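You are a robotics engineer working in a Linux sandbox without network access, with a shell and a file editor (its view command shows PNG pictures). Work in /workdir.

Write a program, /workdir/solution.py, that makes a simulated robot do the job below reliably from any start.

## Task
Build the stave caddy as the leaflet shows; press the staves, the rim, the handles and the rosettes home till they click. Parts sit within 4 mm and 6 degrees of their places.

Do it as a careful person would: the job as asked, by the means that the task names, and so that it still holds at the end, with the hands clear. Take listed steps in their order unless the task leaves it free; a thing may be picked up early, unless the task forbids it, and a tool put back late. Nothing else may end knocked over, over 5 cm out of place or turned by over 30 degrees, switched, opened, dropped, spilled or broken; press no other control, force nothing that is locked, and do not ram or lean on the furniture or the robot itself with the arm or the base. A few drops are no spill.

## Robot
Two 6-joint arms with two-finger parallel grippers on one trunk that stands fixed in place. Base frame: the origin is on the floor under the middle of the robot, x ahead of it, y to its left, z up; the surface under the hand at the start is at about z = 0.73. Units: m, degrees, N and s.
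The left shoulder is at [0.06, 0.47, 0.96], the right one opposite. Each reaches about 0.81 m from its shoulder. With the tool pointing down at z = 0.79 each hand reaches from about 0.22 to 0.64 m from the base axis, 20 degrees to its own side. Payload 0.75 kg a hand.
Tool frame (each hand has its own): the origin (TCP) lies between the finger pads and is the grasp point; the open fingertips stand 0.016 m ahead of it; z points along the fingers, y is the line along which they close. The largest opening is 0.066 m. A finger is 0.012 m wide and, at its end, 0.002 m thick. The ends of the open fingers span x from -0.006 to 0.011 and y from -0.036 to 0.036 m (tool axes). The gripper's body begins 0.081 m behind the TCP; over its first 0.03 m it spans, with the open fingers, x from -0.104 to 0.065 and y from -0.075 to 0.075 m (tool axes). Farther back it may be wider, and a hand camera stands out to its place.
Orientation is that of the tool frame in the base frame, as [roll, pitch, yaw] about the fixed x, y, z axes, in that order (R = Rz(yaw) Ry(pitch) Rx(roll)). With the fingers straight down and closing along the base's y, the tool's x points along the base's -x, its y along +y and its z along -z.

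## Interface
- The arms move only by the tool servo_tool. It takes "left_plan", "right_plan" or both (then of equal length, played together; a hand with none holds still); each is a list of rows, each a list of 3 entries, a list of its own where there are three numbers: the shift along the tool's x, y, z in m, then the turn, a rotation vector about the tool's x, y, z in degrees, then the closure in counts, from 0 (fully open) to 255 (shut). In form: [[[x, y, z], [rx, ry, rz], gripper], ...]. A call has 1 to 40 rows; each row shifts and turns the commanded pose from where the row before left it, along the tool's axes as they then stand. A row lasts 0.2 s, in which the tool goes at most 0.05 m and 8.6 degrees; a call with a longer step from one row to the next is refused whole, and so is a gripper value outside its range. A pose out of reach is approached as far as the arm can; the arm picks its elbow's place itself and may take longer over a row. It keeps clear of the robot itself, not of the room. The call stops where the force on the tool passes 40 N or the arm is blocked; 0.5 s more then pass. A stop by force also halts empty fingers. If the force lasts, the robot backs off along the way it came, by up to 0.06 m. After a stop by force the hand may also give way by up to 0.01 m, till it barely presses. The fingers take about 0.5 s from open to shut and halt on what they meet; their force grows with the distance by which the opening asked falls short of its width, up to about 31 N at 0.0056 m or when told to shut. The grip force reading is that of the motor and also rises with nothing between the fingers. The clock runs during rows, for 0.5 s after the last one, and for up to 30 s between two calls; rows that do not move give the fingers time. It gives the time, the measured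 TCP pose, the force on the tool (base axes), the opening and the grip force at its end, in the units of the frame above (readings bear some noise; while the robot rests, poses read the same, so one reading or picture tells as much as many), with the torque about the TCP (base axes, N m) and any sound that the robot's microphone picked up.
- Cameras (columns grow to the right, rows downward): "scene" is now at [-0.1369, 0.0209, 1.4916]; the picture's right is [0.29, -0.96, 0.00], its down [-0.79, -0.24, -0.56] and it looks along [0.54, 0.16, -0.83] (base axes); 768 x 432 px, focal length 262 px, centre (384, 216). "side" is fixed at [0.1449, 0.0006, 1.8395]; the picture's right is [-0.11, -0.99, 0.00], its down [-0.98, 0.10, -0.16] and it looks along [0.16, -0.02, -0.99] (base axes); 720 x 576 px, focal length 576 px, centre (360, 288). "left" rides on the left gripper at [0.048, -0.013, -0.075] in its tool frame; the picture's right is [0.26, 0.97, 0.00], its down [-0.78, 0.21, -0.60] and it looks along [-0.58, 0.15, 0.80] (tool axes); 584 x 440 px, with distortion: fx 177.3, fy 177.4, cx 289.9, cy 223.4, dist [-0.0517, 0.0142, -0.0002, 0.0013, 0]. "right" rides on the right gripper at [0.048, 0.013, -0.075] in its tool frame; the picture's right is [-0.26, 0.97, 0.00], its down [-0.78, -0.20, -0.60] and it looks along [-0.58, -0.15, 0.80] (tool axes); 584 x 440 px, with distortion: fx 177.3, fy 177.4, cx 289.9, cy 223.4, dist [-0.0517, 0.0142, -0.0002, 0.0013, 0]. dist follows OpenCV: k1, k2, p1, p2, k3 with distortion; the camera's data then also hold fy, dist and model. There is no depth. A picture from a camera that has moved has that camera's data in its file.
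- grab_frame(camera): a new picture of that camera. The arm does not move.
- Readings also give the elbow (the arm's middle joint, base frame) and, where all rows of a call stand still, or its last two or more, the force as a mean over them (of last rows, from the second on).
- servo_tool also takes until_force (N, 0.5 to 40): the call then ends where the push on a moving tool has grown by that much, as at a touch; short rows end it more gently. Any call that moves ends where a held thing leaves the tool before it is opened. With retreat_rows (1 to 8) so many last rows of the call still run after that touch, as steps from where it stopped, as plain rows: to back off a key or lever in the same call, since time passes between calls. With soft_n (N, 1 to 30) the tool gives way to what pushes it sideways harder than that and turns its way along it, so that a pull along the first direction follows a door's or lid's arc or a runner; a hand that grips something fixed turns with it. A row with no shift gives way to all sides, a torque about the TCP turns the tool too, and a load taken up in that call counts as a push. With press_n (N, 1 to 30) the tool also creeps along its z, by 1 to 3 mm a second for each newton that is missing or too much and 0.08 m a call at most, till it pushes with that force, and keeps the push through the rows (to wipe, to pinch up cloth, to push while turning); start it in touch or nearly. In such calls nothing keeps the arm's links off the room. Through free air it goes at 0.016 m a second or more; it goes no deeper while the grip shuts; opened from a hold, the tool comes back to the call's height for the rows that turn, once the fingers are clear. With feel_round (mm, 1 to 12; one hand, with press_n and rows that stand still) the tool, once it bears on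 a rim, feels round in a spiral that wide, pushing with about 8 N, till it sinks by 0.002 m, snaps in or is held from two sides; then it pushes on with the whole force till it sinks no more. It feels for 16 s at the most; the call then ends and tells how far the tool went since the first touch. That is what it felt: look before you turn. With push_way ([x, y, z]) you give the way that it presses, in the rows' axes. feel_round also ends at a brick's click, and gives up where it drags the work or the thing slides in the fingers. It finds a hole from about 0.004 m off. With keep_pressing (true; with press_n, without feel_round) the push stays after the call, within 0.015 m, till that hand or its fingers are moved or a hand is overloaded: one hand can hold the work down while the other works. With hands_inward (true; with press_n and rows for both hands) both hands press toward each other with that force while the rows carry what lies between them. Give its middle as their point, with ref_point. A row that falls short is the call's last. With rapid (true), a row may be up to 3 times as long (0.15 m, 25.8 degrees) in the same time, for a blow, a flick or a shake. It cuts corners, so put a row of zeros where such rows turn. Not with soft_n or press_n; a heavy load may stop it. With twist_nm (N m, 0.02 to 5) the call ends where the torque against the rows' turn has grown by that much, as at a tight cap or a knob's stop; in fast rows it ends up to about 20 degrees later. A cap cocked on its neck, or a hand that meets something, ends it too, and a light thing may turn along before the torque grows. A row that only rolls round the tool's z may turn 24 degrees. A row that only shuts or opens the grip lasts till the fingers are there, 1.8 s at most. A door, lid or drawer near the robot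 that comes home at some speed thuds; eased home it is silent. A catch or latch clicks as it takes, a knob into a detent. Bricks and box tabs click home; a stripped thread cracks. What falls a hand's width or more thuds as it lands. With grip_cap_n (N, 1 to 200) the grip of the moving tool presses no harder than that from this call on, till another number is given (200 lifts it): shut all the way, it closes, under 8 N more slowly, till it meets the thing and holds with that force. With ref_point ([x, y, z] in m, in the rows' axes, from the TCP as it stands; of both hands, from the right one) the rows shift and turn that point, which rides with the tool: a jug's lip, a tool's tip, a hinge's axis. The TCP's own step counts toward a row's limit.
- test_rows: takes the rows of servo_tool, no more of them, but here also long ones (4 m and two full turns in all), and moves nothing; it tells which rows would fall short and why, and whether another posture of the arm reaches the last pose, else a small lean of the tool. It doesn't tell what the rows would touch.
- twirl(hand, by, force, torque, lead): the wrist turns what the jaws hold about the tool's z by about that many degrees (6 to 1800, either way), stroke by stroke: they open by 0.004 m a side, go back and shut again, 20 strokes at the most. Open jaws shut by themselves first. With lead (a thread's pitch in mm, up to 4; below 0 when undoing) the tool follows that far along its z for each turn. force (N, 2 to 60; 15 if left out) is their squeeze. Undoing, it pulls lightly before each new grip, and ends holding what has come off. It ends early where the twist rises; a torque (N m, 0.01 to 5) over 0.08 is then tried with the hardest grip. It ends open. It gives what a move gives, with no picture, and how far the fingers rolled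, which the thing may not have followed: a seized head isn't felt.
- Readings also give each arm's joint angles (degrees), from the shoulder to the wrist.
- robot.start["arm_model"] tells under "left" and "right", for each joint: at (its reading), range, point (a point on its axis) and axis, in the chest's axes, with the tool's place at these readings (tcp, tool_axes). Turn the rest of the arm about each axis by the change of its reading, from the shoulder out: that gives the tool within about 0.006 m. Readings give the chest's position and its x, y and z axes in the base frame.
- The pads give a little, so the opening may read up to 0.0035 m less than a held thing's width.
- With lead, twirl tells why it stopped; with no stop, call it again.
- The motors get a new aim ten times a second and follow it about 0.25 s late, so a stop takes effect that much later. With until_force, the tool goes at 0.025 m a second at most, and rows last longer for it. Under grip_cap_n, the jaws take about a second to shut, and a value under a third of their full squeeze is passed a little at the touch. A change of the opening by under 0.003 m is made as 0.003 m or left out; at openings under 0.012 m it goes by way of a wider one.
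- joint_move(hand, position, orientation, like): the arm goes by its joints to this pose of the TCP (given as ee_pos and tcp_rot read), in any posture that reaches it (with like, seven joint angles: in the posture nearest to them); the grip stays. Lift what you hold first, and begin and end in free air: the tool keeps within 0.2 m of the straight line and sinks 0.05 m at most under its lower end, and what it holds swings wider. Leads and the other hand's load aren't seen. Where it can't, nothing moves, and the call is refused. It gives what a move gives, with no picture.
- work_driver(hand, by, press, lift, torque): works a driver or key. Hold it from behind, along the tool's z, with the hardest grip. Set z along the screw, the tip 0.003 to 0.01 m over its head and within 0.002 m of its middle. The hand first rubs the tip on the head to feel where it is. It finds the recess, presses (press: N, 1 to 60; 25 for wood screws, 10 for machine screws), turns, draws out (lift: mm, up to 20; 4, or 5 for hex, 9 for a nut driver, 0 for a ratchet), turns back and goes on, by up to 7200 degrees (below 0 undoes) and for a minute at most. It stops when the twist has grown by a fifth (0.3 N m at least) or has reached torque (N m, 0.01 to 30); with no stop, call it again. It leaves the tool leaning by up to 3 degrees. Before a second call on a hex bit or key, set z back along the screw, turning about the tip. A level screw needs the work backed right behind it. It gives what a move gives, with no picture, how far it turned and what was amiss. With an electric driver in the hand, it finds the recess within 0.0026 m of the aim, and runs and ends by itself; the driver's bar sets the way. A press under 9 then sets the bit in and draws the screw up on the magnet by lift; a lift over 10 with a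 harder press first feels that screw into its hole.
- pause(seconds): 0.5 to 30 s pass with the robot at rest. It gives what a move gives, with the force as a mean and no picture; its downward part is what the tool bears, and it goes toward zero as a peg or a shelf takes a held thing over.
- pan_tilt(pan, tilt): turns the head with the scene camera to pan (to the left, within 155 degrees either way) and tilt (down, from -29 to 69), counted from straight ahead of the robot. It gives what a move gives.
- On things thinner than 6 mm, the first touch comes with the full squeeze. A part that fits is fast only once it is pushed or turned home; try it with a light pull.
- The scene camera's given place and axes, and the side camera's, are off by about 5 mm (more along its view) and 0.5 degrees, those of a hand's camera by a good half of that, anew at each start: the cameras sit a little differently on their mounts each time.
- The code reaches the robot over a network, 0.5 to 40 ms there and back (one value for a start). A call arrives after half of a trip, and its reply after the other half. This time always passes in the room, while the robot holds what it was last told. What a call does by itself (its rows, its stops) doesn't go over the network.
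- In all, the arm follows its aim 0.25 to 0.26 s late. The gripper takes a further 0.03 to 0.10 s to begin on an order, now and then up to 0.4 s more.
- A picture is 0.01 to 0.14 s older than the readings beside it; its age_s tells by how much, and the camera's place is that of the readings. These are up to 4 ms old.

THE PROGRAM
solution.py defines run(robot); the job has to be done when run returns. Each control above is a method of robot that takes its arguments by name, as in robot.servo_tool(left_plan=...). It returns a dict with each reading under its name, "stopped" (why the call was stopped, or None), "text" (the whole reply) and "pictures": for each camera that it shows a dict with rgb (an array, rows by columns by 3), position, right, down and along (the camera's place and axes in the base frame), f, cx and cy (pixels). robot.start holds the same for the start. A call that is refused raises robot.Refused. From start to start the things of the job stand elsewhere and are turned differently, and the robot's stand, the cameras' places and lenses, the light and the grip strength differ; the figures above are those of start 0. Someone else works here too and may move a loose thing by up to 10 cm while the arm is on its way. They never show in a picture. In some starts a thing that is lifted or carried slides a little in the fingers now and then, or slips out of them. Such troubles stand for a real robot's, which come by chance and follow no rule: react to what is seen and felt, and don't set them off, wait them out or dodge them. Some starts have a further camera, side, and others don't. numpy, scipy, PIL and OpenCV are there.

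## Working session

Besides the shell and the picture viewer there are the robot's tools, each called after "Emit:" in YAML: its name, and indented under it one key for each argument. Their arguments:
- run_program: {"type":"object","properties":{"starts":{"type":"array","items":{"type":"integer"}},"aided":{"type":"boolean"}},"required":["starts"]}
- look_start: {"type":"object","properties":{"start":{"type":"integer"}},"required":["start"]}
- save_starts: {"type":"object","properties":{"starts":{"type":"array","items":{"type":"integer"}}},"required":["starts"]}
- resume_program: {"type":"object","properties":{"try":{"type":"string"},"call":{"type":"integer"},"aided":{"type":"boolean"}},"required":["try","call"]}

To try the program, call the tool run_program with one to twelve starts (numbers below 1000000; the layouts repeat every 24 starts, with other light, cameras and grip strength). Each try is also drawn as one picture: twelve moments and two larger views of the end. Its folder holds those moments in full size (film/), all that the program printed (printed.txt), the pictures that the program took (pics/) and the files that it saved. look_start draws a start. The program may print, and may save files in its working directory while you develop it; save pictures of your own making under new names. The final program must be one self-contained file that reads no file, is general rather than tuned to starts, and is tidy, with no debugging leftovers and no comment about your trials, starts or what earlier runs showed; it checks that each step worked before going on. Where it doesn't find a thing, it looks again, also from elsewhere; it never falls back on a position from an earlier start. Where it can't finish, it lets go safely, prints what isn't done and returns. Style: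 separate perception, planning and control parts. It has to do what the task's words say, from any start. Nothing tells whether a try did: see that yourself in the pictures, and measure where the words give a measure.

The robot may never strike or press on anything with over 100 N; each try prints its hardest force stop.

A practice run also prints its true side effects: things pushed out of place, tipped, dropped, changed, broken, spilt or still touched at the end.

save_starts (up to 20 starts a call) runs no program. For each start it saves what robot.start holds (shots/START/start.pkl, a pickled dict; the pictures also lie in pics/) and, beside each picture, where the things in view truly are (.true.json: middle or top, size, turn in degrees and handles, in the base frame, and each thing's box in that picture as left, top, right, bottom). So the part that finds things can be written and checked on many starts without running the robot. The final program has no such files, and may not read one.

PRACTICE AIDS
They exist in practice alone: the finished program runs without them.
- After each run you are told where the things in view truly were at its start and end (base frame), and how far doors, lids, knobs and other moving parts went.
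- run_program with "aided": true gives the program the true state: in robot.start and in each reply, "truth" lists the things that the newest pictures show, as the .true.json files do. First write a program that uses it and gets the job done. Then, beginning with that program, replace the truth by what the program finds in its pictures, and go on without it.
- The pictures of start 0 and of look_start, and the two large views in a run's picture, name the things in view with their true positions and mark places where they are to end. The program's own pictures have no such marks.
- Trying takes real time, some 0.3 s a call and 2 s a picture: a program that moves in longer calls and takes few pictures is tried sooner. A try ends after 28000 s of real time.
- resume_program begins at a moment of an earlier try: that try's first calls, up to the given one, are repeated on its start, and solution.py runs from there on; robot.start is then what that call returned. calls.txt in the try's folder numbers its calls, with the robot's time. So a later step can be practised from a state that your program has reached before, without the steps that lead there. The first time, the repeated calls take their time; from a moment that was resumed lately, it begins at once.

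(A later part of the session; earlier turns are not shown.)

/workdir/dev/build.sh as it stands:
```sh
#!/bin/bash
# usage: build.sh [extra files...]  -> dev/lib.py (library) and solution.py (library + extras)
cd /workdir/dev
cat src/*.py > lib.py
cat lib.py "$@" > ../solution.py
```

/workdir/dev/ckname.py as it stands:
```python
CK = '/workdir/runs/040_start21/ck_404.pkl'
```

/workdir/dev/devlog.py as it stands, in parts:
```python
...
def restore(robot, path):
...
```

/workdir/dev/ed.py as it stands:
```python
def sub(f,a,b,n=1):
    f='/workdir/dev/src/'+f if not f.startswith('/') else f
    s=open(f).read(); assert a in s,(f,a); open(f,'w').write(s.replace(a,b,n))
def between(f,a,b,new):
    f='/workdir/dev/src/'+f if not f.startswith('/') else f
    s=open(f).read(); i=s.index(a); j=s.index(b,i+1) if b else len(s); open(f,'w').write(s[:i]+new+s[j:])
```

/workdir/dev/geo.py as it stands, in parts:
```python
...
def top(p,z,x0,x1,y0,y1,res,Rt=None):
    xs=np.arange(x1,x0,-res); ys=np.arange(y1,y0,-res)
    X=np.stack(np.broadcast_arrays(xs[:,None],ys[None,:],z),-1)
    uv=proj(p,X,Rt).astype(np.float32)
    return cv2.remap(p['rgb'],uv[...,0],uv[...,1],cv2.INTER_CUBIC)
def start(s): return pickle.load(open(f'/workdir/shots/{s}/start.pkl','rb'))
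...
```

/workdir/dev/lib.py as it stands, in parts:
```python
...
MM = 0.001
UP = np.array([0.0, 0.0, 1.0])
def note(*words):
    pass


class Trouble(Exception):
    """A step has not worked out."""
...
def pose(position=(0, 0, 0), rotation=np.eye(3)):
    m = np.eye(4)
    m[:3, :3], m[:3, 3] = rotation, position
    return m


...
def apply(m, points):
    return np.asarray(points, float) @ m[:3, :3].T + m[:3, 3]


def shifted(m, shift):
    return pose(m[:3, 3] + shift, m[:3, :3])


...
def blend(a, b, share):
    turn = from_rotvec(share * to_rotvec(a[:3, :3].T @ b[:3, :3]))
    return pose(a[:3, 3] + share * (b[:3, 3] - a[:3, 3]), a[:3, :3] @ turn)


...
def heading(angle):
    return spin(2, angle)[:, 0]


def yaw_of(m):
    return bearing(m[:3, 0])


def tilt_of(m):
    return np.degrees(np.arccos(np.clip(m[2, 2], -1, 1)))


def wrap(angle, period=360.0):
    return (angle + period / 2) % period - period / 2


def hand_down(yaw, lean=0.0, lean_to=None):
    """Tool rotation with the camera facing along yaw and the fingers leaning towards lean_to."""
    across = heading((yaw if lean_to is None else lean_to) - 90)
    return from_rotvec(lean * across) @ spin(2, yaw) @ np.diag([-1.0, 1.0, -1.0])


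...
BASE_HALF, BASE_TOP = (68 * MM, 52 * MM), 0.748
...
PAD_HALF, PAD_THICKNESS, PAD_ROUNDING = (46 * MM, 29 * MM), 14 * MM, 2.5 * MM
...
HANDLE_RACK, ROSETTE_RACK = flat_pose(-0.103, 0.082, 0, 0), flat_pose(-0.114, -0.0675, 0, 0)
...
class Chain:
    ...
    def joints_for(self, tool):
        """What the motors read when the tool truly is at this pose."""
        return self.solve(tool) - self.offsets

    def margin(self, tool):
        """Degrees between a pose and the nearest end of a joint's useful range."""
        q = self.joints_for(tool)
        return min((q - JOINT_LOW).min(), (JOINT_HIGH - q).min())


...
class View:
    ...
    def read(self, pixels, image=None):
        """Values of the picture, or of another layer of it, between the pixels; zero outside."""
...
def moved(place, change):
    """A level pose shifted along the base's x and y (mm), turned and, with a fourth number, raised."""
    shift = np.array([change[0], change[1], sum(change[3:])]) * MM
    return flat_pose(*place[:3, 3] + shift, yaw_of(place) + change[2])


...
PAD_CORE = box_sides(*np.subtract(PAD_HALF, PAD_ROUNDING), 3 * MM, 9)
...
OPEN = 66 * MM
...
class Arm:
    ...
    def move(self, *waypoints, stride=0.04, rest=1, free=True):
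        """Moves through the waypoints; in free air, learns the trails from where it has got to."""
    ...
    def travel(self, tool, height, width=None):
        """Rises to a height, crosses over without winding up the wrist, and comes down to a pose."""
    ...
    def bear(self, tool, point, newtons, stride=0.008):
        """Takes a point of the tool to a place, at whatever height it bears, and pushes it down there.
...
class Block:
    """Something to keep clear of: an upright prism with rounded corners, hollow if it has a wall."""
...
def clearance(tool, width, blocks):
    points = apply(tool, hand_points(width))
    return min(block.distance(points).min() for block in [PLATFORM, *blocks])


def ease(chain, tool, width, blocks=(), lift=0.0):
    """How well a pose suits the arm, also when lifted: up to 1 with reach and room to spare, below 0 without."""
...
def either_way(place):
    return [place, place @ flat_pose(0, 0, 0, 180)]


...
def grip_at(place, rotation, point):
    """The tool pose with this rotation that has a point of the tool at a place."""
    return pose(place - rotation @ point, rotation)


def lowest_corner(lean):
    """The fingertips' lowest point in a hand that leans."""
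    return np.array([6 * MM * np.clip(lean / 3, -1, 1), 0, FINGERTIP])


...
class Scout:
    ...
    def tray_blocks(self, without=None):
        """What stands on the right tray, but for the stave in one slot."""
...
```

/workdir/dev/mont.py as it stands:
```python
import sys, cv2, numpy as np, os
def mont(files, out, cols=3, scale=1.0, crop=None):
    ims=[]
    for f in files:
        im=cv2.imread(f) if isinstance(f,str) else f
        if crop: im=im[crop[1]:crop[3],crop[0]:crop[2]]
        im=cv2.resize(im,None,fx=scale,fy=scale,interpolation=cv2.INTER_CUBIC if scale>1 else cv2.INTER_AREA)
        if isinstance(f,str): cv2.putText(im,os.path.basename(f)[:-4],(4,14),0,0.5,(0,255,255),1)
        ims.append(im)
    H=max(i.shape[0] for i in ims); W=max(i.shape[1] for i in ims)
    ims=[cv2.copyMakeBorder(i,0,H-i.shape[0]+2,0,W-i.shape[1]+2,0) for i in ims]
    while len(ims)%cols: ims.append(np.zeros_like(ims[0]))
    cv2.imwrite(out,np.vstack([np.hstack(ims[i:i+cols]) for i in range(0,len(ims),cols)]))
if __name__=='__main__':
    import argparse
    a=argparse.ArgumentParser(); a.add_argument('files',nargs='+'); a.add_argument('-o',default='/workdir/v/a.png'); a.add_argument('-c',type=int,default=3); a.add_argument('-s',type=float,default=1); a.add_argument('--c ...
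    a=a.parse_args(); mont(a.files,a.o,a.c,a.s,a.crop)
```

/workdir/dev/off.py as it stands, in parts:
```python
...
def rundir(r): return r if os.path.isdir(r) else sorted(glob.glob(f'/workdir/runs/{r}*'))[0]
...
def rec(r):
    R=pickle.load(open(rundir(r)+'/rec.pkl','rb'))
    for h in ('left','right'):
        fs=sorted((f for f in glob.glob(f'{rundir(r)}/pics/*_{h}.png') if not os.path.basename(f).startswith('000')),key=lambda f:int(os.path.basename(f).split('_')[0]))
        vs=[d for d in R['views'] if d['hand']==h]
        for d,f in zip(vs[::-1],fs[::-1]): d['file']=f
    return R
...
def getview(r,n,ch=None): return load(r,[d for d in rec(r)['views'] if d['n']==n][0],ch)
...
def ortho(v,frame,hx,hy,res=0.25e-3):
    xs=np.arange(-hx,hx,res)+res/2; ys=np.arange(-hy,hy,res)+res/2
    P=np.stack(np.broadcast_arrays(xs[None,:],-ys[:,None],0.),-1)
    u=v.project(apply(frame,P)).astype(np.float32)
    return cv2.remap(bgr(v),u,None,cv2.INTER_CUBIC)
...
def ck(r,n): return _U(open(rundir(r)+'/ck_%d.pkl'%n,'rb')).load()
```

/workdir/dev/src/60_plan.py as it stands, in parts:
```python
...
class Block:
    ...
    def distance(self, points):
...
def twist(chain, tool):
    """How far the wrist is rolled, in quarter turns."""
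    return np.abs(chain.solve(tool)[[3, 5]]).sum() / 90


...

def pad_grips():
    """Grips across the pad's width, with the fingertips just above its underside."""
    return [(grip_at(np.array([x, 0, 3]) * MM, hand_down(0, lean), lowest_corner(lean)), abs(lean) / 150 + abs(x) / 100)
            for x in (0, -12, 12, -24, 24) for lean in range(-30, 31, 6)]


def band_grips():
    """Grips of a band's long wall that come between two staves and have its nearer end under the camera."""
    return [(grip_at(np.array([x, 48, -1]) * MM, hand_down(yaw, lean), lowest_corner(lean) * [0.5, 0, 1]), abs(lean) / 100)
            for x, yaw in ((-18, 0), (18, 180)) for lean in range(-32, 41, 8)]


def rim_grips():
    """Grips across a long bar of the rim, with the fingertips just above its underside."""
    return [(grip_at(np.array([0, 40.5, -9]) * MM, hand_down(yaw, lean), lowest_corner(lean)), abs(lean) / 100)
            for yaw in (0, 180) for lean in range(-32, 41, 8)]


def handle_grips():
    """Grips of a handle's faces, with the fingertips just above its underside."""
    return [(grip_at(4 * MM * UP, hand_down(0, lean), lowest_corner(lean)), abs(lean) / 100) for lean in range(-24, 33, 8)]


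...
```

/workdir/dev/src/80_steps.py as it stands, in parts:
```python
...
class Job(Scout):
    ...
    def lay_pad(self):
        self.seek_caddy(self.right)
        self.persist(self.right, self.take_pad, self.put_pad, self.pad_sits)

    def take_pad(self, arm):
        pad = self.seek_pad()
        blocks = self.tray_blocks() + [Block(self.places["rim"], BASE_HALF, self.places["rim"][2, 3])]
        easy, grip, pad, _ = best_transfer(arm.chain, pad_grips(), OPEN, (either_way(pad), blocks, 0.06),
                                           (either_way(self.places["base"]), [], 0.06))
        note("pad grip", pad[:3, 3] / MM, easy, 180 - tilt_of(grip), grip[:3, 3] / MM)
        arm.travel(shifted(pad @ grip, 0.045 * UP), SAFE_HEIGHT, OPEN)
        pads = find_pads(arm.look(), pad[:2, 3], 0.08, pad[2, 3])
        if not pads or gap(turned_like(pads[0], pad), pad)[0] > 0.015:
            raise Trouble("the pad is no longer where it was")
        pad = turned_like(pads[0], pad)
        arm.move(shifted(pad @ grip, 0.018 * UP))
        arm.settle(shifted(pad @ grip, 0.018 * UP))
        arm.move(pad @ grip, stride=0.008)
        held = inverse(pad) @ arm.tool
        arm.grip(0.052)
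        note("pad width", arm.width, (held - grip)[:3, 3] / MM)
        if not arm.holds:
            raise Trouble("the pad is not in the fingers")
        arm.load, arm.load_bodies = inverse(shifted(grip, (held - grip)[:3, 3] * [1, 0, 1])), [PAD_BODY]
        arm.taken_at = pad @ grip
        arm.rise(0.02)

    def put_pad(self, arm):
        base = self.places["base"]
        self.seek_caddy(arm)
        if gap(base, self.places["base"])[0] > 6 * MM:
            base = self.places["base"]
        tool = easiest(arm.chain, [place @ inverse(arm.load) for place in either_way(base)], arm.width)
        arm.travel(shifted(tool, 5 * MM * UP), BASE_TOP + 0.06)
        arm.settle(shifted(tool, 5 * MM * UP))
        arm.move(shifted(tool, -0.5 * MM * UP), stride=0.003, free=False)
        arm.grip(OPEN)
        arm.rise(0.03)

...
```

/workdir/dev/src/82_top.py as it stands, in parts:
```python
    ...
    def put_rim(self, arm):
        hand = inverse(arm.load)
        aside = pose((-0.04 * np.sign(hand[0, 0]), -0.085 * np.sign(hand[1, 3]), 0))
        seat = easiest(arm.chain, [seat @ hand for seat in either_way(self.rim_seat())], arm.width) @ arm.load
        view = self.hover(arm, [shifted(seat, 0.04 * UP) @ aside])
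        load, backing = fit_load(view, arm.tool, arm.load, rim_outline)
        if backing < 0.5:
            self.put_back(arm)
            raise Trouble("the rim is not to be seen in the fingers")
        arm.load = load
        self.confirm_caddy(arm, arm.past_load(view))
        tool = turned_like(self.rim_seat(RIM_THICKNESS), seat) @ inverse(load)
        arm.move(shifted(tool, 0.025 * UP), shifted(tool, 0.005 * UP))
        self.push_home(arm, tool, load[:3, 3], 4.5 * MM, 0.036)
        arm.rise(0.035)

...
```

View /workdir/v/a.png

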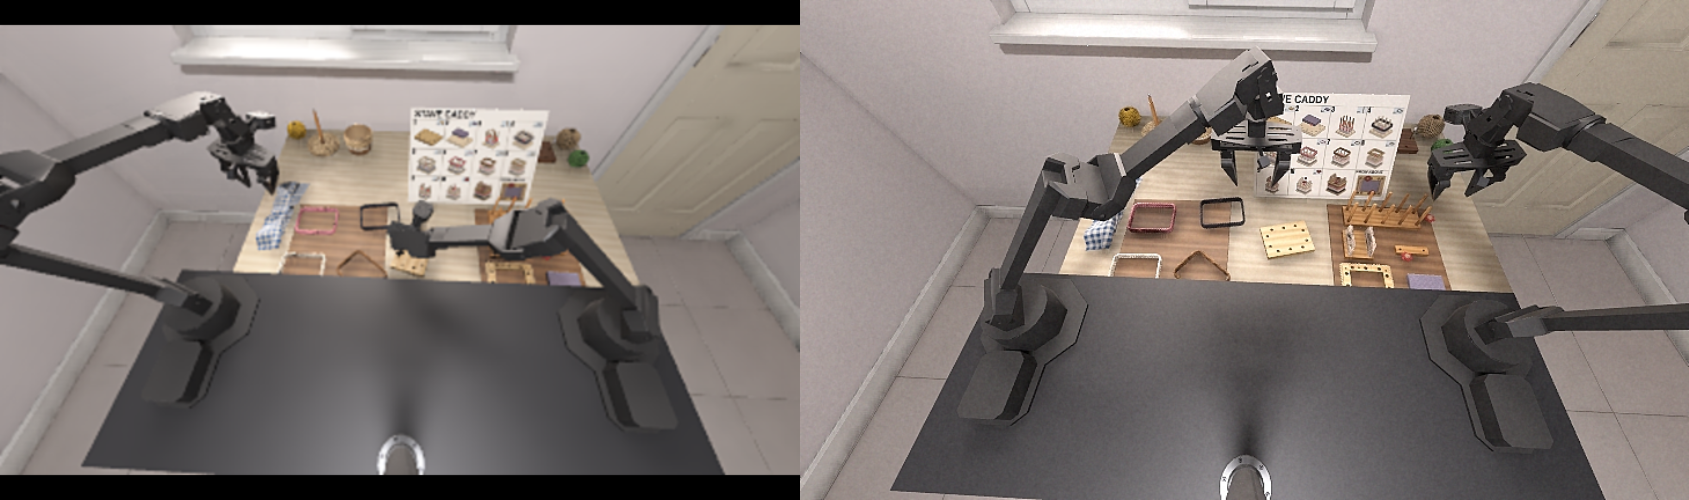

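```bash
cd /workdir/dev && cat > p2.py <<'EOF'
from off import *
j=ck('046_start41',84); ch=j.right.chain; pad=j.places['pad']
yaw, depth = max(((yaw_of(pad) + 90 * k, PAD_HALF[k % 2]) for k in range(4)), key=lambda side: heading(side[0])[0])
for back in (0.012,0.016):
  for lean in range(-45,-4,5):
    tip = pad[:3, 3] - (depth + back) * heading(yaw) + 3 * MM * UP
    T=grip_at(tip, hand_down(yaw, lean), lowest_corner(lean))
    print(back,lean,ch.joints_for(T),'%.1f'%ch.margin(T),['%.1f'%(clearance(shifted(T,h*UP),0.045,[])/MM) for h in (0,0.02,0.04)], '%.1f'%(clearance(T,0.045,[Block(pad,PAD_HALF,pad[2,3]+0.014)])/MM))
for r in ('046_start26','046_start38'):
    n=sorted(int(os.path.basename(f)[3:-4]) for f in glob.glob(rundir(r)+'/ck_*.pkl'))
    log=open(rundir(r)+'/log.txt').read()
    import re
    k=int(re.search(r'\[(\d+)\] rim grip',log).group(1)); j=ck(r,max(x for x in n if x<k)); rim=j.places['rim']; ch=j.right.chain
    print(r,rim[:3,3],yaw_of(rim),j.places['rack'][:3,3],[x[:2,3] for x in j.rosettes])
    for rm in either_way(rim):
      for name,pt,yaws in (('long0',(0,40.5,-9),(0,180)),('long14',(14,40.5,-9),(0,180)),('long-14',(-14,40.5,-9),(0,180)),('long30',(30,40.5,-9),(0,180)),('long-30',(-30,40.5,-9),(0,180)),('short',(56,0,-9),(90,270))):
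        best=max(((ease(ch,rm@grip_at(np.array(pt)*MM,hand_down(y,l),lowest_corner(l)),w,j.tray_blocks(),0.1),y,l) for y in yaws for l in range(-32,41,8) for w in (0.036,)))
        print('  ',name,apply(rm,np.array(pt)*MM),best)
EOF
python p2.py
```

```text
0.012 -45 [ -0.85  30.13 135.16   6.66  59.66   6.11] 24.8 ['0.2', '0.2', '0.2'] -0.4
0.012 -40 [ -0.73  26.56 138.66   6.68  54.73   6.18] 21.3 ['-0.5', '-0.5', '-0.5'] -0.5
0.012 -35 [ -0.59  23.05 142.2    6.71  49.69   6.28] 17.8 ['-1.2', '-1.2', '-1.2'] -1.2
0.012 -30 [ -0.42  19.64 145.79   6.73  44.52   6.4 ] 14.2 ['-1.7', '-1.7', '-1.7'] -1.7
0.012 -25 [ -0.22  16.35 149.41   6.75  39.19   6.56] 10.6 ['-2.2', '-2.2', '-2.2'] -2.2
0.012 -20 [  0.03  13.22 153.05   6.75  33.67   6.78] 6.9 ['-4.4', '-2.6', '-2.6'] -4.4
0.012 -15 [  0.33  10.34 156.72   6.72  27.89   7.08] 3.3 ['-7.7', '-7.7', '-5.6'] -7.7
0.012 -10 [  0.71   7.77 160.39   6.61  21.78   7.54] -0.4 ['-13.5', '-13.5', '-7.9'] -13.5
0.012 -5 [  1.19   5.66 164.06   6.26  15.22   8.34] -4.1 ['-19.2', '-19.2', '-11.8'] -19.2
0.016 -45 [ -0.82  29.91 136.     6.7   59.05   6.09] 24.0 ['-3.8', '-3.8', '-3.8'] -3.8
0.016 -40 [ -0.7   26.32 139.49   6.72  54.14   6.17] 20.5 ['-4.5', '-4.5', '-4.5'] -4.5
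0.016 -35 [ -0.55  22.8  143.02   6.75  49.12   6.27] 17.0 ['-5.2', '-5.2', '-5.2'] -5.2
0.016 -30 [ -0.38  19.37 146.6    6.78  43.97   6.39] 13.4 ['-5.7', '-5.7', '-5.7'] -5.7
0.016 -25 [ -0.17  16.07 150.21   6.8   38.66   6.55] 9.8 ['-6.2', '-6.2', '-6.2'] -6.2
0.016 -20 [  0.09  12.94 153.85   6.82  33.15   6.77] 6.1 ['-6.6', '-6.6', '-6.6'] -6.6
0.016 -15 [  0.41  10.04 157.51   6.8   27.39   7.08] 2.5 ['-11.7', '-11.7', '-7.9'] -11.7
0.016 -10 [  0.8    7.47 161.18   6.69  21.3    7.55] -1.2 ['-17.5', '-17.2', '-11.8'] -17.5
0.016 -5 [  1.31   5.37 164.84   6.34  14.73   8.37] -4.8 ['-23.2', '-19.4', '-15.8'] -23.2
046_start26 [ 0.27 -0.19  0.75] 87.24018487613424 [ 0.49 -0.27  0.74] [array([ 0.39, -0.35]), array([ 0.42, -0.25])]
   long0 [ 0.23 -0.18  0.74] (np.float64(-1.381876960688182), 0, 0)
   long14 [ 0.23 -0.17  0.74] (np.float64(-1.2807635634797714), 0, 0)
   long-14 [ 0.23 -0.2   0.74] (np.float64(-1.4829903578965924), 0, 0)
   long30 [ 0.24 -0.15  0.74] (np.float64(-1.165205395241588), 0, 0)
   long-30 [ 0.23 -0.21  0.74] (np.float64(-1.5584910259803548), 0, -8)
   short [ 0.28 -0.13  0.74] (1.0, 270, 8)
   long0 [ 0.31 -0.19  0.74] (np.float64(-1.3099999999999945), 180, 0)
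   long14 [ 0.31 -0.2   0.74] (np.float64(-0.8283425632205091), 180, 32)
   long-14 [ 0.32 -0.17  0.74] (np.float64(-1.3099999999999945), 180, 0)
   long30 [ 0.31 -0.22  0.74] (np.float64(-0.02913567264478434), 180, 24)
   long-30 [ 0.32 -0.16  0.74] (np.float64(-1.1479602049942854), 180, -32)
   short [ 0.27 -0.24  0.74] (1.0, 270, 16)
046_start38 [ 0.29 -0.25  0.75] -88.59263619930925 [ 0.51 -0.31  0.74] [array([ 0.37, -0.42]), array([ 0.44, -0.44])]
   long0 [ 0.33 -0.24  0.74] (np.float64(-1.3099999999999945), 180, 0)
   long14 [ 0.33 -0.26  0.74] (np.float64(-0.6856833073577693), 180, 40)
   long-14 [ 0.33 -0.23  0.74] (np.float64(-1.3099999999999945), 180, 0)
   long30 [ 0.33 -0.27  0.74] (np.float64(0.46149717092674725), 180, 32)
   long-30 [ 0.33 -0.21  0.74] (np.float64(-1.1286543922710173), 0, 40)
   short [ 0.29 -0.3   0.74] (1.0, 270, 8)
   long0 [ 0.25 -0.25  0.74] (np.float64(-0.8599999999999942), 180, 0)
   long14 [ 0.25 -0.23  0.74] (np.float64(-0.8599999999999942), 180, 0)
   long-14 [ 0.25 -0.26  0.74] (np.float64(-0.8599999999999942), 180, 0)
   long30 [ 0.25 -0.22  0.74] (np.float64(-0.8599999999999942), 180, 0)
   long-30 [ 0.25 -0.28  0.74] (np.float64(-0.8599999999999942), 180, 0)
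   short [ 0.29 -0.19  0.74] (1.0, 270, 16)
```

```bash
cd /workdir/dev && cat > /tmp/e.py <<'EOF'
from ed import *
between('60_plan.py','def pad_grips','def band_grips','''def pad_grips(shifts=(0, -12, 12, -24, 24), leans=range(-30, 31, 6)):
    """Grips across the pad's width, with the fingertips just above its underside."""
    return [(grip_at(np.array([x, 0, 3]) * MM, hand_down(0, lean), lowest_corner(lean)), abs(lean) / 150 + abs(x) / 100)
            for x in shifts for lean in leans]


def roomier_place(chain, pad, blocks):
    """A pose near by to which the pad can be slid, and at which it can be gripped."""
    def merit(change):
        end = moved(pad, change)
        swept = np.vstack([apply(blend(pad, end, share), PAD_CORE[0]) for share in (0.5, 1)])
        room = min(block.distance(swept).min() for block in blocks)
        easy = max(ease(chain, place @ grip, OPEN, blocks, 0.06) for place in either_way(end) for grip, _ in pad_grips([0], (-18, 0, 18)))
        return min(easy, 0.9) + min(room / 0.01 - 1, 0) - np.hypot(*change[:2]) / 200 - abs(change[2]) / 150

    return moved(pad, max(itertools.product((0, 25, 50, 75), range(-60, 61, 30), range(-60, 61, 30)), key=merit))


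def plan_slide(chain, start, end, blocks):
    """The grip for sliding the pad from one pose to another with both fingertips on its top."""
    grips = [grip_at(PAD_THICKNESS * UP, hand_down(yaw, lean), lowest_corner(lean))
             for yaw in range(0, 360, 15) for lean in range(-40, -9, 10)]
    return max(grips, key=lambda grip: sum(min(ease(chain, place @ grip, 0.036, blocks, 0.03), 0.9) - 0.15 * twist(chain, place @ grip)
                                           for place in (start, end)))


''')
between('60_plan.py','def rim_grips','def handle_grips','''def rim_grips():
    """Grips across a bar of the rim, rather a long one, with the fingertips just above its underside."""
    return [(grip_at(np.array([x, y, -9]) * MM, hand_down(yaw + back, lean), lowest_corner(lean)), abs(lean) / 100 + price)
            for x, y, yaw, price in ((0, 40.5, 0, 0), (56, 0, 90, 0.5)) for back in (0, 180) for lean in range(-32, 41, 8)]


''')
sub('82_top.py','''        aside = pose((-0.04 * np.sign(hand[0, 0]), -0.085 * np.sign(hand[1, 3]), 0))
''','''        aside = pose((-0.04 * hand[:3, 0] - 2.1 * hand[:3, 3]) * [1, 1, 0])
''')
sub('80_steps.py','''        note("pad grip", pad[:3, 3] / MM, easy, 180 - tilt_of(grip), grip[:3, 3] / MM)
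''','''        note("pad grip", pad[:3, 3] / MM, easy, 180 - tilt_of(grip), grip[:3, 3] / MM)
        if easy < 0:
            self.slide_pad(arm, pad, blocks)
            raise Trouble("the pad had no room for the hand")
''')
sub('80_steps.py','''    def put_pad(self, arm):''','''    def slide_pad(self, arm, pad, blocks):
        """Sets both fingertips on the pad and slides it to where it can be gripped."""
        end = roomier_place(arm.chain, pad, blocks)
        grip, corner = plan_slide(arm.chain, pad, end, blocks), lowest_corner(-30)
        note("slide", (end - pad)[:3, 3] / MM, wrap(yaw_of(end) - yaw_of(pad)), 180 - tilt_of(grip), yaw_of(pad @ grip))
        arm.travel(shifted(pad @ grip, 8 * MM * UP), self.floor, 0.036)
        arm.move(shifted(pad @ grip, -2 * MM * UP), stride=0.003, free=False)
        for share in np.linspace(0, 1, 6):
            arm.bear(blend(pad, end, share) @ grip, corner, 4)
        self.places["pad"] = end

    def put_pad(self, arm):''')
EOF
PYTHONPATH=. python /tmp/e.py && cat > e24.py <<'EOF'
TRIES = 4
@guarded
def run(robot):
    job = restore(robot, CK)
    job.lay_pad()
EOF
./res.sh 046_start41 74 e24.py && cat > p3.py <<'EOF'
from off import *
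j=ck('046_start41',84); ch=j.right.chain; pad=j.places['pad']
blocks=j.tray_blocks() + [Block(j.places["rim"], BASE_HALF, j.places["rim"][2, 3])]
t=time.time(); end=roomier_place(ch,pad,blocks); g=plan_slide(ch,pad,end,blocks); print(time.time()-t,(end-pad)[:3,3]/MM,yaw_of(end)-yaw_of(pad),180-tilt_of(g),yaw_of(pad@g),[ease(ch,p@g,0.036,blocks,0.03) for p in (pad,end)],j.rosettes and [r[:2,3] for r in j.rosettes])
EOF
python p3.py
```

```text
0.8196847438812256 [25.  0.  0.] 30.000000000000014 40.0 163.63845145167525 [1.0, 1.0] [array([ 0.31, -0.43]), array([ 0.54, -0.37]), array([ 0.45, -0.52])]
```

```bash
cd /workdir/dev && cat > multi.py <<'EOF'

def pick_case(robot):
    best = None
    for run_, n, what in CASES:
        path = '/workdir/runs/%s/ck_%d.pkl' % (run_, n)
        job = restore(robot, path)
        r = max((job.left.reply, job.right.reply), key=lambda r: r["time_s"])
        d = sum(np.linalg.norm(np.subtract(r[k], robot.start[k])) for k in ("left_ee_pos", "right_ee_pos")) * 1000 + abs(r["time_s"] - robot.start["time_s"]) / 20
        if best is None or d < best[0]: best = (d, path, what)
    log("case", *best)
    return restore(robot, best[1]), best[2]
@guarded
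def run(robot):
    job, what = pick_case(robot)
    exec(what, globals(), dict(job=job, robot=robot))
EOF
cat > mres.sh <<'EOF'
#!/bin/bash
# usage: mres.sh "CASES list" [extra scripts]
cd /workdir/dev; echo "CASES = $1" > ckname.py; shift; ./build.sh devlog.py ckname.py "$@" multi.py && python -c "import lib"
EOF
chmod +x mres.sh; ls /workdir/runs/046_start26/ck* /workdir/runs/046_start38/ck* | tr '\n' ' '; grep -h "checkpoint band" /workdir/runs/046_start{26,38}/log.txt; grep -n -A6 "checkpoint band" /workdir/runs/046_start26/log.txt | tail -8 | cut -c1-150
```

```text
/workdir/runs/046_start26/ck_127.pkl /workdir/runs/046_start26/ck_149.pkl /workdir/runs/046_start26/ck_171.pkl /workdir/runs/046_start26/ck_196.pkl /workdir/runs/046_start26/ck_217.pkl /workdir/runs/046_start26/ck_253.pkl /workdir/runs/046_start26/ck_288.pkl /workdir/runs/046_start26/ck_324.pkl /workdir/runs/046_start26/ck_344.pkl /workdir/runs/046_start26/ck_379.pkl /workdir/runs/046_start26/ck_411.pkl /workdir/runs/046_start26/ck_457.pkl /workdir/runs/046_start26/ck_489.pkl /workdir/runs/046_start26/ck_520.pkl /workdir/runs/046_start26/ck_544.pkl /workdir/runs/046_start26/ck_583.pkl /workdir/runs/046_start26/ck_604.pkl /workdir/runs/046_start26/ck_631.pkl /workdir/runs/046_start26/ck_677.pkl /workdir/runs/046_start26/ck_680.pkl /workdir/runs/046_start26/ck_683.pkl /workdir/runs/046_start26/ck_69.pkl /workdir/runs/046_start26/ck_91.pkl /workdir/runs/046_start38/ck_116.pkl /workdir/runs/046_start38/ck_152.pkl /workdir/runs/046_start38/ck_175.pkl /workdir/runs/046_start38/ck_196.pkl /workdir/runs/046_start38/ck_219.pkl /workdir/runs/046_start38/ck_239.pkl /workdir/runs/046_start38/ck_264.pkl /workdir/runs/046_start38/ck_285.pkl /workdir/runs/046_start38/ck_324.pkl /workdir/runs/046_start38/ck_346.pkl /workdir/runs/046_start38/ck_359.pkl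 /workdir/runs/046_start38/ck_389.pkl /workdir/runs/046_start38/ck_421.pkl /workdir/runs/046_start38/ck_468.pkl /workdir/runs/046_start38/ck_500.pkl /workdir/runs/046_start38/ck_531.pkl /workdir/runs/046_start38/ck_542.pkl /workdir/runs/046_start38/ck_567.pkl /workdir/runs/046_start38/ck_591.pkl /workdir/runs/046_start38/ck_620.pkl /workdir/runs/046_start38/ck_647.pkl /workdir/runs/046_start38/ck_66.pkl /workdir/runs/046_start38/ck_687.pkl /workdir/runs/046_start38/ck_690.pkl /workdir/runs/046_start38/ck_693.pkl /workdir/runs/046_start38/ck_93.pkl [411] checkpoint band
[457] checkpoint band
[489] checkpoint band
[520] checkpoint band
[421] checkpoint band
[468] checkpoint band
[500] checkpoint band
[531] checkpoint band
--
216:[520] checkpoint band
217-[523] rim grip [ 274.4  -185.77  749.84] -1.251 0.0 [ 0.  40.5  7.6]
218-[525] rim again [0.16 0.28 0.6 ] 0.283 0.963
219-[527] reached [-1.66  1.5   0.04]
220-[528] closed 0.022
221-[531] load [-0.18  1.07 -0.12  0.31  0.41 -0.04] [0.82 0.82]
222-[531] caddy [ 0.28 -0.52  0.25] 0.036 [0.96] [0.91 1.   0.   0.   0.98 0.91 0.   0.1  0.97 0.  ]
```

```bash
cd /workdir/dev && ./mres.sh "[('046_start41',74,'job.lay_pad()'),('046_start26',520,'job.park(job.left);job.fit_on_rim()'),('046_start38',531,'job.park(job.left);job.fit_on_rim()')]"
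```

```text
(no output)
```

Emit:
resume_program:
  try: "046_start41"
  call: 74
  aided: true

```text
start 41: the program ran to its end; ended at 200 s after 46 calls; force stops 0; side effects: none; picture: runs/047_start41/film.png
truly, at the start (base frame, m): drilled caddy base middle [0.363, -0.095, 0.739], turned 104.0 degrees; lining pad middle [0.232, -0.461, 0.745], turned -91.0 degrees; plaited band middle [0.45, 0.1, 0.747], turned 98.0 degrees; plaited band middle [0.237, 0.321, 0.747], turned -88.0 degrees; plaited band middle [0.42, 0.31, 0.747], turned -89.0 degrees; plaited band middle [0.234, 0.138, 0.747], turned -129.0 degrees; wooden stave middle [0.431, -0.281, 0.786], turned -91.0 degrees; wooden stave middle [0.43, -0.331, 0.786], turned -91.0 degrees; wooden stave middle [0.429, -0.381, 0.786], turned -91.0 degrees; wooden stave middle [0.428, -0.431, 0.786], turned -91.0 degrees; wooden stave middle [0.427, -0.481, 0.786], turned -91.0 degrees; wooden stave middle [0.476, -0.282, 0.786], turned -91.0 degrees; wooden stave middle [0.475, -0.332, 0.786], turned -91.0 degrees; wooden stave middle [0.474, -0.382, 0.786], turned -91.0 degrees; wooden stave middle [0.473, -0.432, 0.786], turned -91.0 degrees; wooden stave middle [0.472, -0.482, 0.786], turned -91.0 degrees
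truly, at the end (base frame, m): drilled caddy base middle [0.311, -0.016, 0.739], turned 164.0 degrees; lining pad middle [0.312, -0.016, 0.755], turned -16.0 degrees; plaited band middle [0.45, 0.1, 0.747], turned 98.0 degrees; plaited band middle [0.237, 0.321, 0.747], turned -88.0 degrees; plaited band middle [0.42, 0.31, 0.747], turned -89.0 degrees; plaited band middle [0.234, 0.138, 0.747], turned -129.0 degrees; wooden stave middle [0.431, -0.281, 0.786], turned -91.0 degrees; wooden stave middle [0.43, -0.331, 0.786], turned -91.0 degrees; wooden stave middle [0.429, -0.381, 0.786], turned -91.0 degrees; wooden stave middle [0.428, -0.431, 0.786], turned -93.0 degrees; wooden stave middle [0.427, -0.481, 0.786], turned -91.0 degrees; wooden stave middle [0.476, -0.282, 0.786], turned -91.0 degrees; wooden stave middle [0.475, -0.332, 0.786], turned -91.0 degrees; wooden stave middle [0.474, -0.382, 0.786], turned -91.0 degrees; wooden stave middle [0.473, -0.432, 0.786], turned -91.0 degrees; wooden stave middle [0.472, -0.482, 0.786], turned -91.0 degrees
```

```bash
cat /workdir/runs/047*/log.txt | cut -c1-220
```

```text
[531] case 0.48989794855668933 /workdir/runs/046_start41/ck_74.pkl job.lay_pad()
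[76] caddy [-0.03 -0.39 -0.  ] -0.046 [1.] [1. 1. 1. 1. 1. 1. 1. 1. 1. 1.]
[80] pad grip [ 233.23 -463.32  738.4 ] -2.905 0.0 [ 0.   0.  19.6]
[80] slide [25.  0.  0.] 30.0 40.0 164.061
[88] TROUBLE the pad had no room for the hand
[93] caddy [ 0.15  0.05 -0.  ] 0.057 [1.] [1. 1. 1. 1. 1. 1. 1. 1. 1. 1.]
[97] pad grip [ 251.81 -462.65  737.75] 0.144 30.0 [27.1   0.   20.38]
[104] pad width 0.057 [ 0.4   0.77 -0.1 ]
[107] caddy [-11.43  -5.61  -0.  ] 1.585 [0.07] [0.   0.   0.45 0.   0.   0.   0.   0.   0.   0.  ]
[109] caddy [ 0.21  0.58 -0.  ] -0.216 [1.] [1.   1.   1.   1.   0.76 1.   1.   1.   1.   1.  ]
[120] caddy [-0.36 -0.28 -0.  ] 0.201 [1.] [1. 1. 1. 1. 1. 1. 1. 1. 1. 1.]
[120] pad on base 0.964 0.323
```

Emit:
resume_program:
  try: "046_start26"
  call: 520
  aided: true

```text
start 26: the program ran to its end; ended at 915 s after 26 calls; force stops 0; side effects: none; picture: runs/048_start26/film.png
truly, at the start (base frame, m): drilled caddy base middle [0.368, 0.042, 0.739], turned -63.0 degrees; lining pad middle [0.304, -0.406, 0.745], turned -87.0 degrees; plaited band middle [0.449, 0.23, 0.747], turned -91.0 degrees; plaited band middle [0.291, 0.391, 0.747], turned -91.0 degrees; plaited band middle [0.451, 0.39, 0.747], turned -91.0 degrees; plaited band middle [0.289, 0.232, 0.747], turned -91.0 degrees; wooden stave middle [0.469, -0.171, 0.786], turned -93.0 degrees; wooden stave middle [0.467, -0.221, 0.786], turned -93.0 degrees; wooden stave middle [0.464, -0.271, 0.786], turned -93.0 degrees; wooden stave middle [0.461, -0.32, 0.786], turned -93.0 degrees; wooden stave middle [0.458, -0.37, 0.786], turned -93.0 degrees; wooden stave middle [0.514, -0.173, 0.786], turned -93.0 degrees; wooden stave middle [0.511, -0.223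, 0.786], turned -93.0 degrees; wooden stave middle [0.509, -0.273, 0.786], turned -93.0 degrees; wooden stave middle [0.506, -0.323, 0.786], turned -93.0 degrees; wooden stave middle [0.503, -0.373, 0.786], turned -93.0 degrees
truly, at the end (base frame, m): drilled caddy base middle [0.311, -0.032, 0.739], turned -11.0 degrees; lining pad middle [0.312, -0.031, 0.755], turned 168.0 degrees; plaited band middle [0.31, -0.032, 0.757], turned -11.0 degrees; plaited band middle [0.31, -0.032, 0.775], turned -11.0 degrees; plaited band middle [0.31, -0.032, 0.793], turned -11.0 degrees; plaited band middle [0.31, -0.033, 0.811], turned -11.0 degrees; wooden stave middle [0.354, -0.001, 0.784], turned -79.0 degrees; wooden stave middle [0.368, -0.024, 0.784], turned -57.0 degrees; wooden stave middle [0.319, 0.006, 0.784], turned -52.0 degrees; wooden stave middle [0.283, 0.012, 0.784], turned -41.0 degrees; wooden stave middle [0.361, -0.06, 0.784], turned -54.0 degrees; wooden stave middle [0.262, -0.004, 0.784], turned -65.0 degrees; wooden stave middle [0.339, -0.076, 0.784], turned -71.0 degrees; wooden stave middle [0.255, -0.039, 0.784], turned -34.0 degrees; wooden stave middle [0.304, -0.069, 0.784], turned -49.0 degrees; wooden stave middle [0.269, -0.062, 0.784], turned -29.0 degrees
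```

```bash
cat /workdir/runs/048*/log.txt | cut -c1-220
```

```text
[531] case 0.4894328467736973 /workdir/runs/046_start26/ck_520.pkl job.park(job.left);job.fit_on_rim()
[523] rim grip [ 274.63 -185.9   749.82] 0.474 0.0 [56.   0.   7.6]
[525] rim again [0.33 0.1  0.47] 0.258 0.994
[529] reached [ 1.09 -2.82  1.56]
[530] closed 0.023
[533] load [-0.14  1.01 -0.24 -0.18 -0.22 -0.02] [0.82 0.82]
[533] caddy [-0.05 -0.55 -0.22] -0.02 [0.9] [0.95 0.84 0.92 0.79 0.94 1.   0.74 0.   0.95 0.95]
[538] land [-0.24 -0.48  4.97] [-0.65  0.36 -1.82]
[541]    >> heard: snap
[541] press 3 [ 6.  -0.7 -2.1 -9.6  3.2] [ 13.    0.5  -1.8 -15.3  18.4] 1
[542] try -0.4 0 [-0.24 -0.48  4.97] [-0.65  0.36 -1.82] [ -0.55  -1.82 -13.94] [-1.4 -0.2  0.5]
[546] rim on [-0.47 -2.22  0.84] 0.082 0.966 True
```

```bash
cd /workdir/dev && cat ro3.py; grep -n "rosette\|checkpoint" /workdir/runs/043_start3/log.txt | tail -22 | cut -c1-160;  grep -n "rosette\|checkpoint" /workdir/runs/043_start16/log.txt | tail -22 | cut -c1-160; python - <<'EOF'
from off import *
for r in ('043_start3','043_start16'):
    print(r,[d['n'] for d in rec(r)['views']][-40:])
EOF
```

```text
from off import *
import sys
r=sys.argv[1]; c=np.array([float(a) for a in sys.argv[2].split(',')]); ns=[int(a) for a in sys.argv[3:]]
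ims=[]
for n in ns:
    v=getview(r,n); z=unit(c-v.eye); x=unit(np.cross(z,UP)); y=np.cross(z,x)
    s=np.linspace(-0.04,0.04,260); P=c+s[None,:,None]*x+s[:,None,None]*y
    im=cv2.remap(bgr(v),v.project(P).astype(np.float32),None,cv2.INTER_CUBIC)
    cv2.putText(im,'%d az %d el %d d %d'%(n,bearing(-z),np.degrees(np.arcsin(-z[2])),np.linalg.norm(c-v.eye)*1000),(2,12),0,0.45,(0,255,255),1); ims.append(im)
mont(ims,'/workdir/v/a.png',6,1.0)
145:[411] checkpoint band
155:[444] checkpoint band
160:[459] checkpoint trouble
175:[507] checkpoint band
185:[536] checkpoint band
197:[575] checkpoint rim
209:[601] checkpoint handle
222:[626] checkpoint handle
223:[694] TROUBLE no rosette is to be seen
224:[697] checkpoint trouble
226:[699] rosette on [] False
227:[773] TROUBLE no rosette is to be seen
228:[776] checkpoint trouble
230:[778] rosette on [] False
231:[852] TROUBLE no rosette is to be seen
232:[855] checkpoint trouble
234:[857] rosette on [] False
235:[931] TROUBLE no rosette is to be seen
236:[934] checkpoint trouble
238:[936] rosette on [] False
239:[939] checkpoint trouble
240:[942] checkpoint trouble
245:[718] checkpoint handle
258:[742] checkpoint handle
259:[746] rosette [ 478.29 -303.56  738.92] 0.938
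260:[746] rosette grip 0.986 0.0
261:[748] rosette again [[-0.44  0.24  0.01]]
265:[757] held rosette [ 0.03  0.79 14.14] [0.88 0.88]
270:[771] rosette on [[-0.16  0.62  0.01]] True
271:[771] checkpoint rosette
272:[831] TROUBLE no rosette is to be seen
273:[834] checkpoint trouble
275:[836] rosette on [] False
276:[894] TROUBLE no rosette is to be seen
277:[897] checkpoint trouble
279:[899] rosette on [] False
280:[959] TROUBLE no rosette is to be seen
281:[962] checkpoint trouble
283:[964] rosette on [] False
284:[1028] TROUBLE no rosette is to be seen
285:[1031] checkpoint trouble
287:[1033] rosette on [] False
288:[1036] checkpoint trouble
289:[1039] checkpoint trouble
043_start3 [852, 857, 859, 861, 863, 865, 867, 869, 871, 873, 875, 877, 879, 881, 883, 885, 887, 889, 891, 893, 895, 897, 899, 901, 903, 905, 907, 909, 911, 913, 915, 917, 919, 921, 923, 925, 927, 929, 931, 936]
043_start16 [949, 951, 953, 955, 957, 959, 964, 966, 968, 970, 972, 974, 976, 978, 980, 982, 984, 986, 988, 990, 992, 994, 996, 998, 1000, 1002, 1004, 1006, 1008, 1010, 1012, 1014, 1016, 1018, 1020, 1022, 1024, 1026, 1028, 1033]
```

```bash
cd /workdir/dev && python ro3.py 043_start3 0.398,-0.361,0.748 628 630 632 634 636 638 && cp ../v/a.png ../v/a1.png && python ro3.py 043_start3 0.452,-0.305,0.748 628 630 632 634 636 638 && cp ../v/a.png ../v/a2.png; python - <<'EOF'
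from off import *
j=ck('043_start16',771); print(j.places['rack'][:3,3],yaw_of(j.places['rack']),(j.places['rack']@ROSETTE_RACK)[:3,3],[r[:3,3] for r in j.rosettes])
c=(j.places['rack']@ROSETTE_RACK)[:3,3]
ims=[ortho(getview('043_start16',n),pose(c+0.01*UP),0.1,0.065,0.5e-3) for n in (773,775,777,779)]
a=np.vstack([cv2.imread('/workdir/v/a1.png'),cv2.imread('/workdir/v/a2.png')]); b=np.hstack(ims); b=cv2.resize(b,(a.shape[1],b.shape[0]*a.shape[1]//b.shape[1]))
cv2.imwrite('/workdir/v/a.png',np.vstack([a,b]))
EOF
```

```text
[ 0.55 -0.27  0.74] 0.10701300463351189 [ 0.44 -0.34  0.74] [array([ 0.47, -0.36,  0.74])]
```

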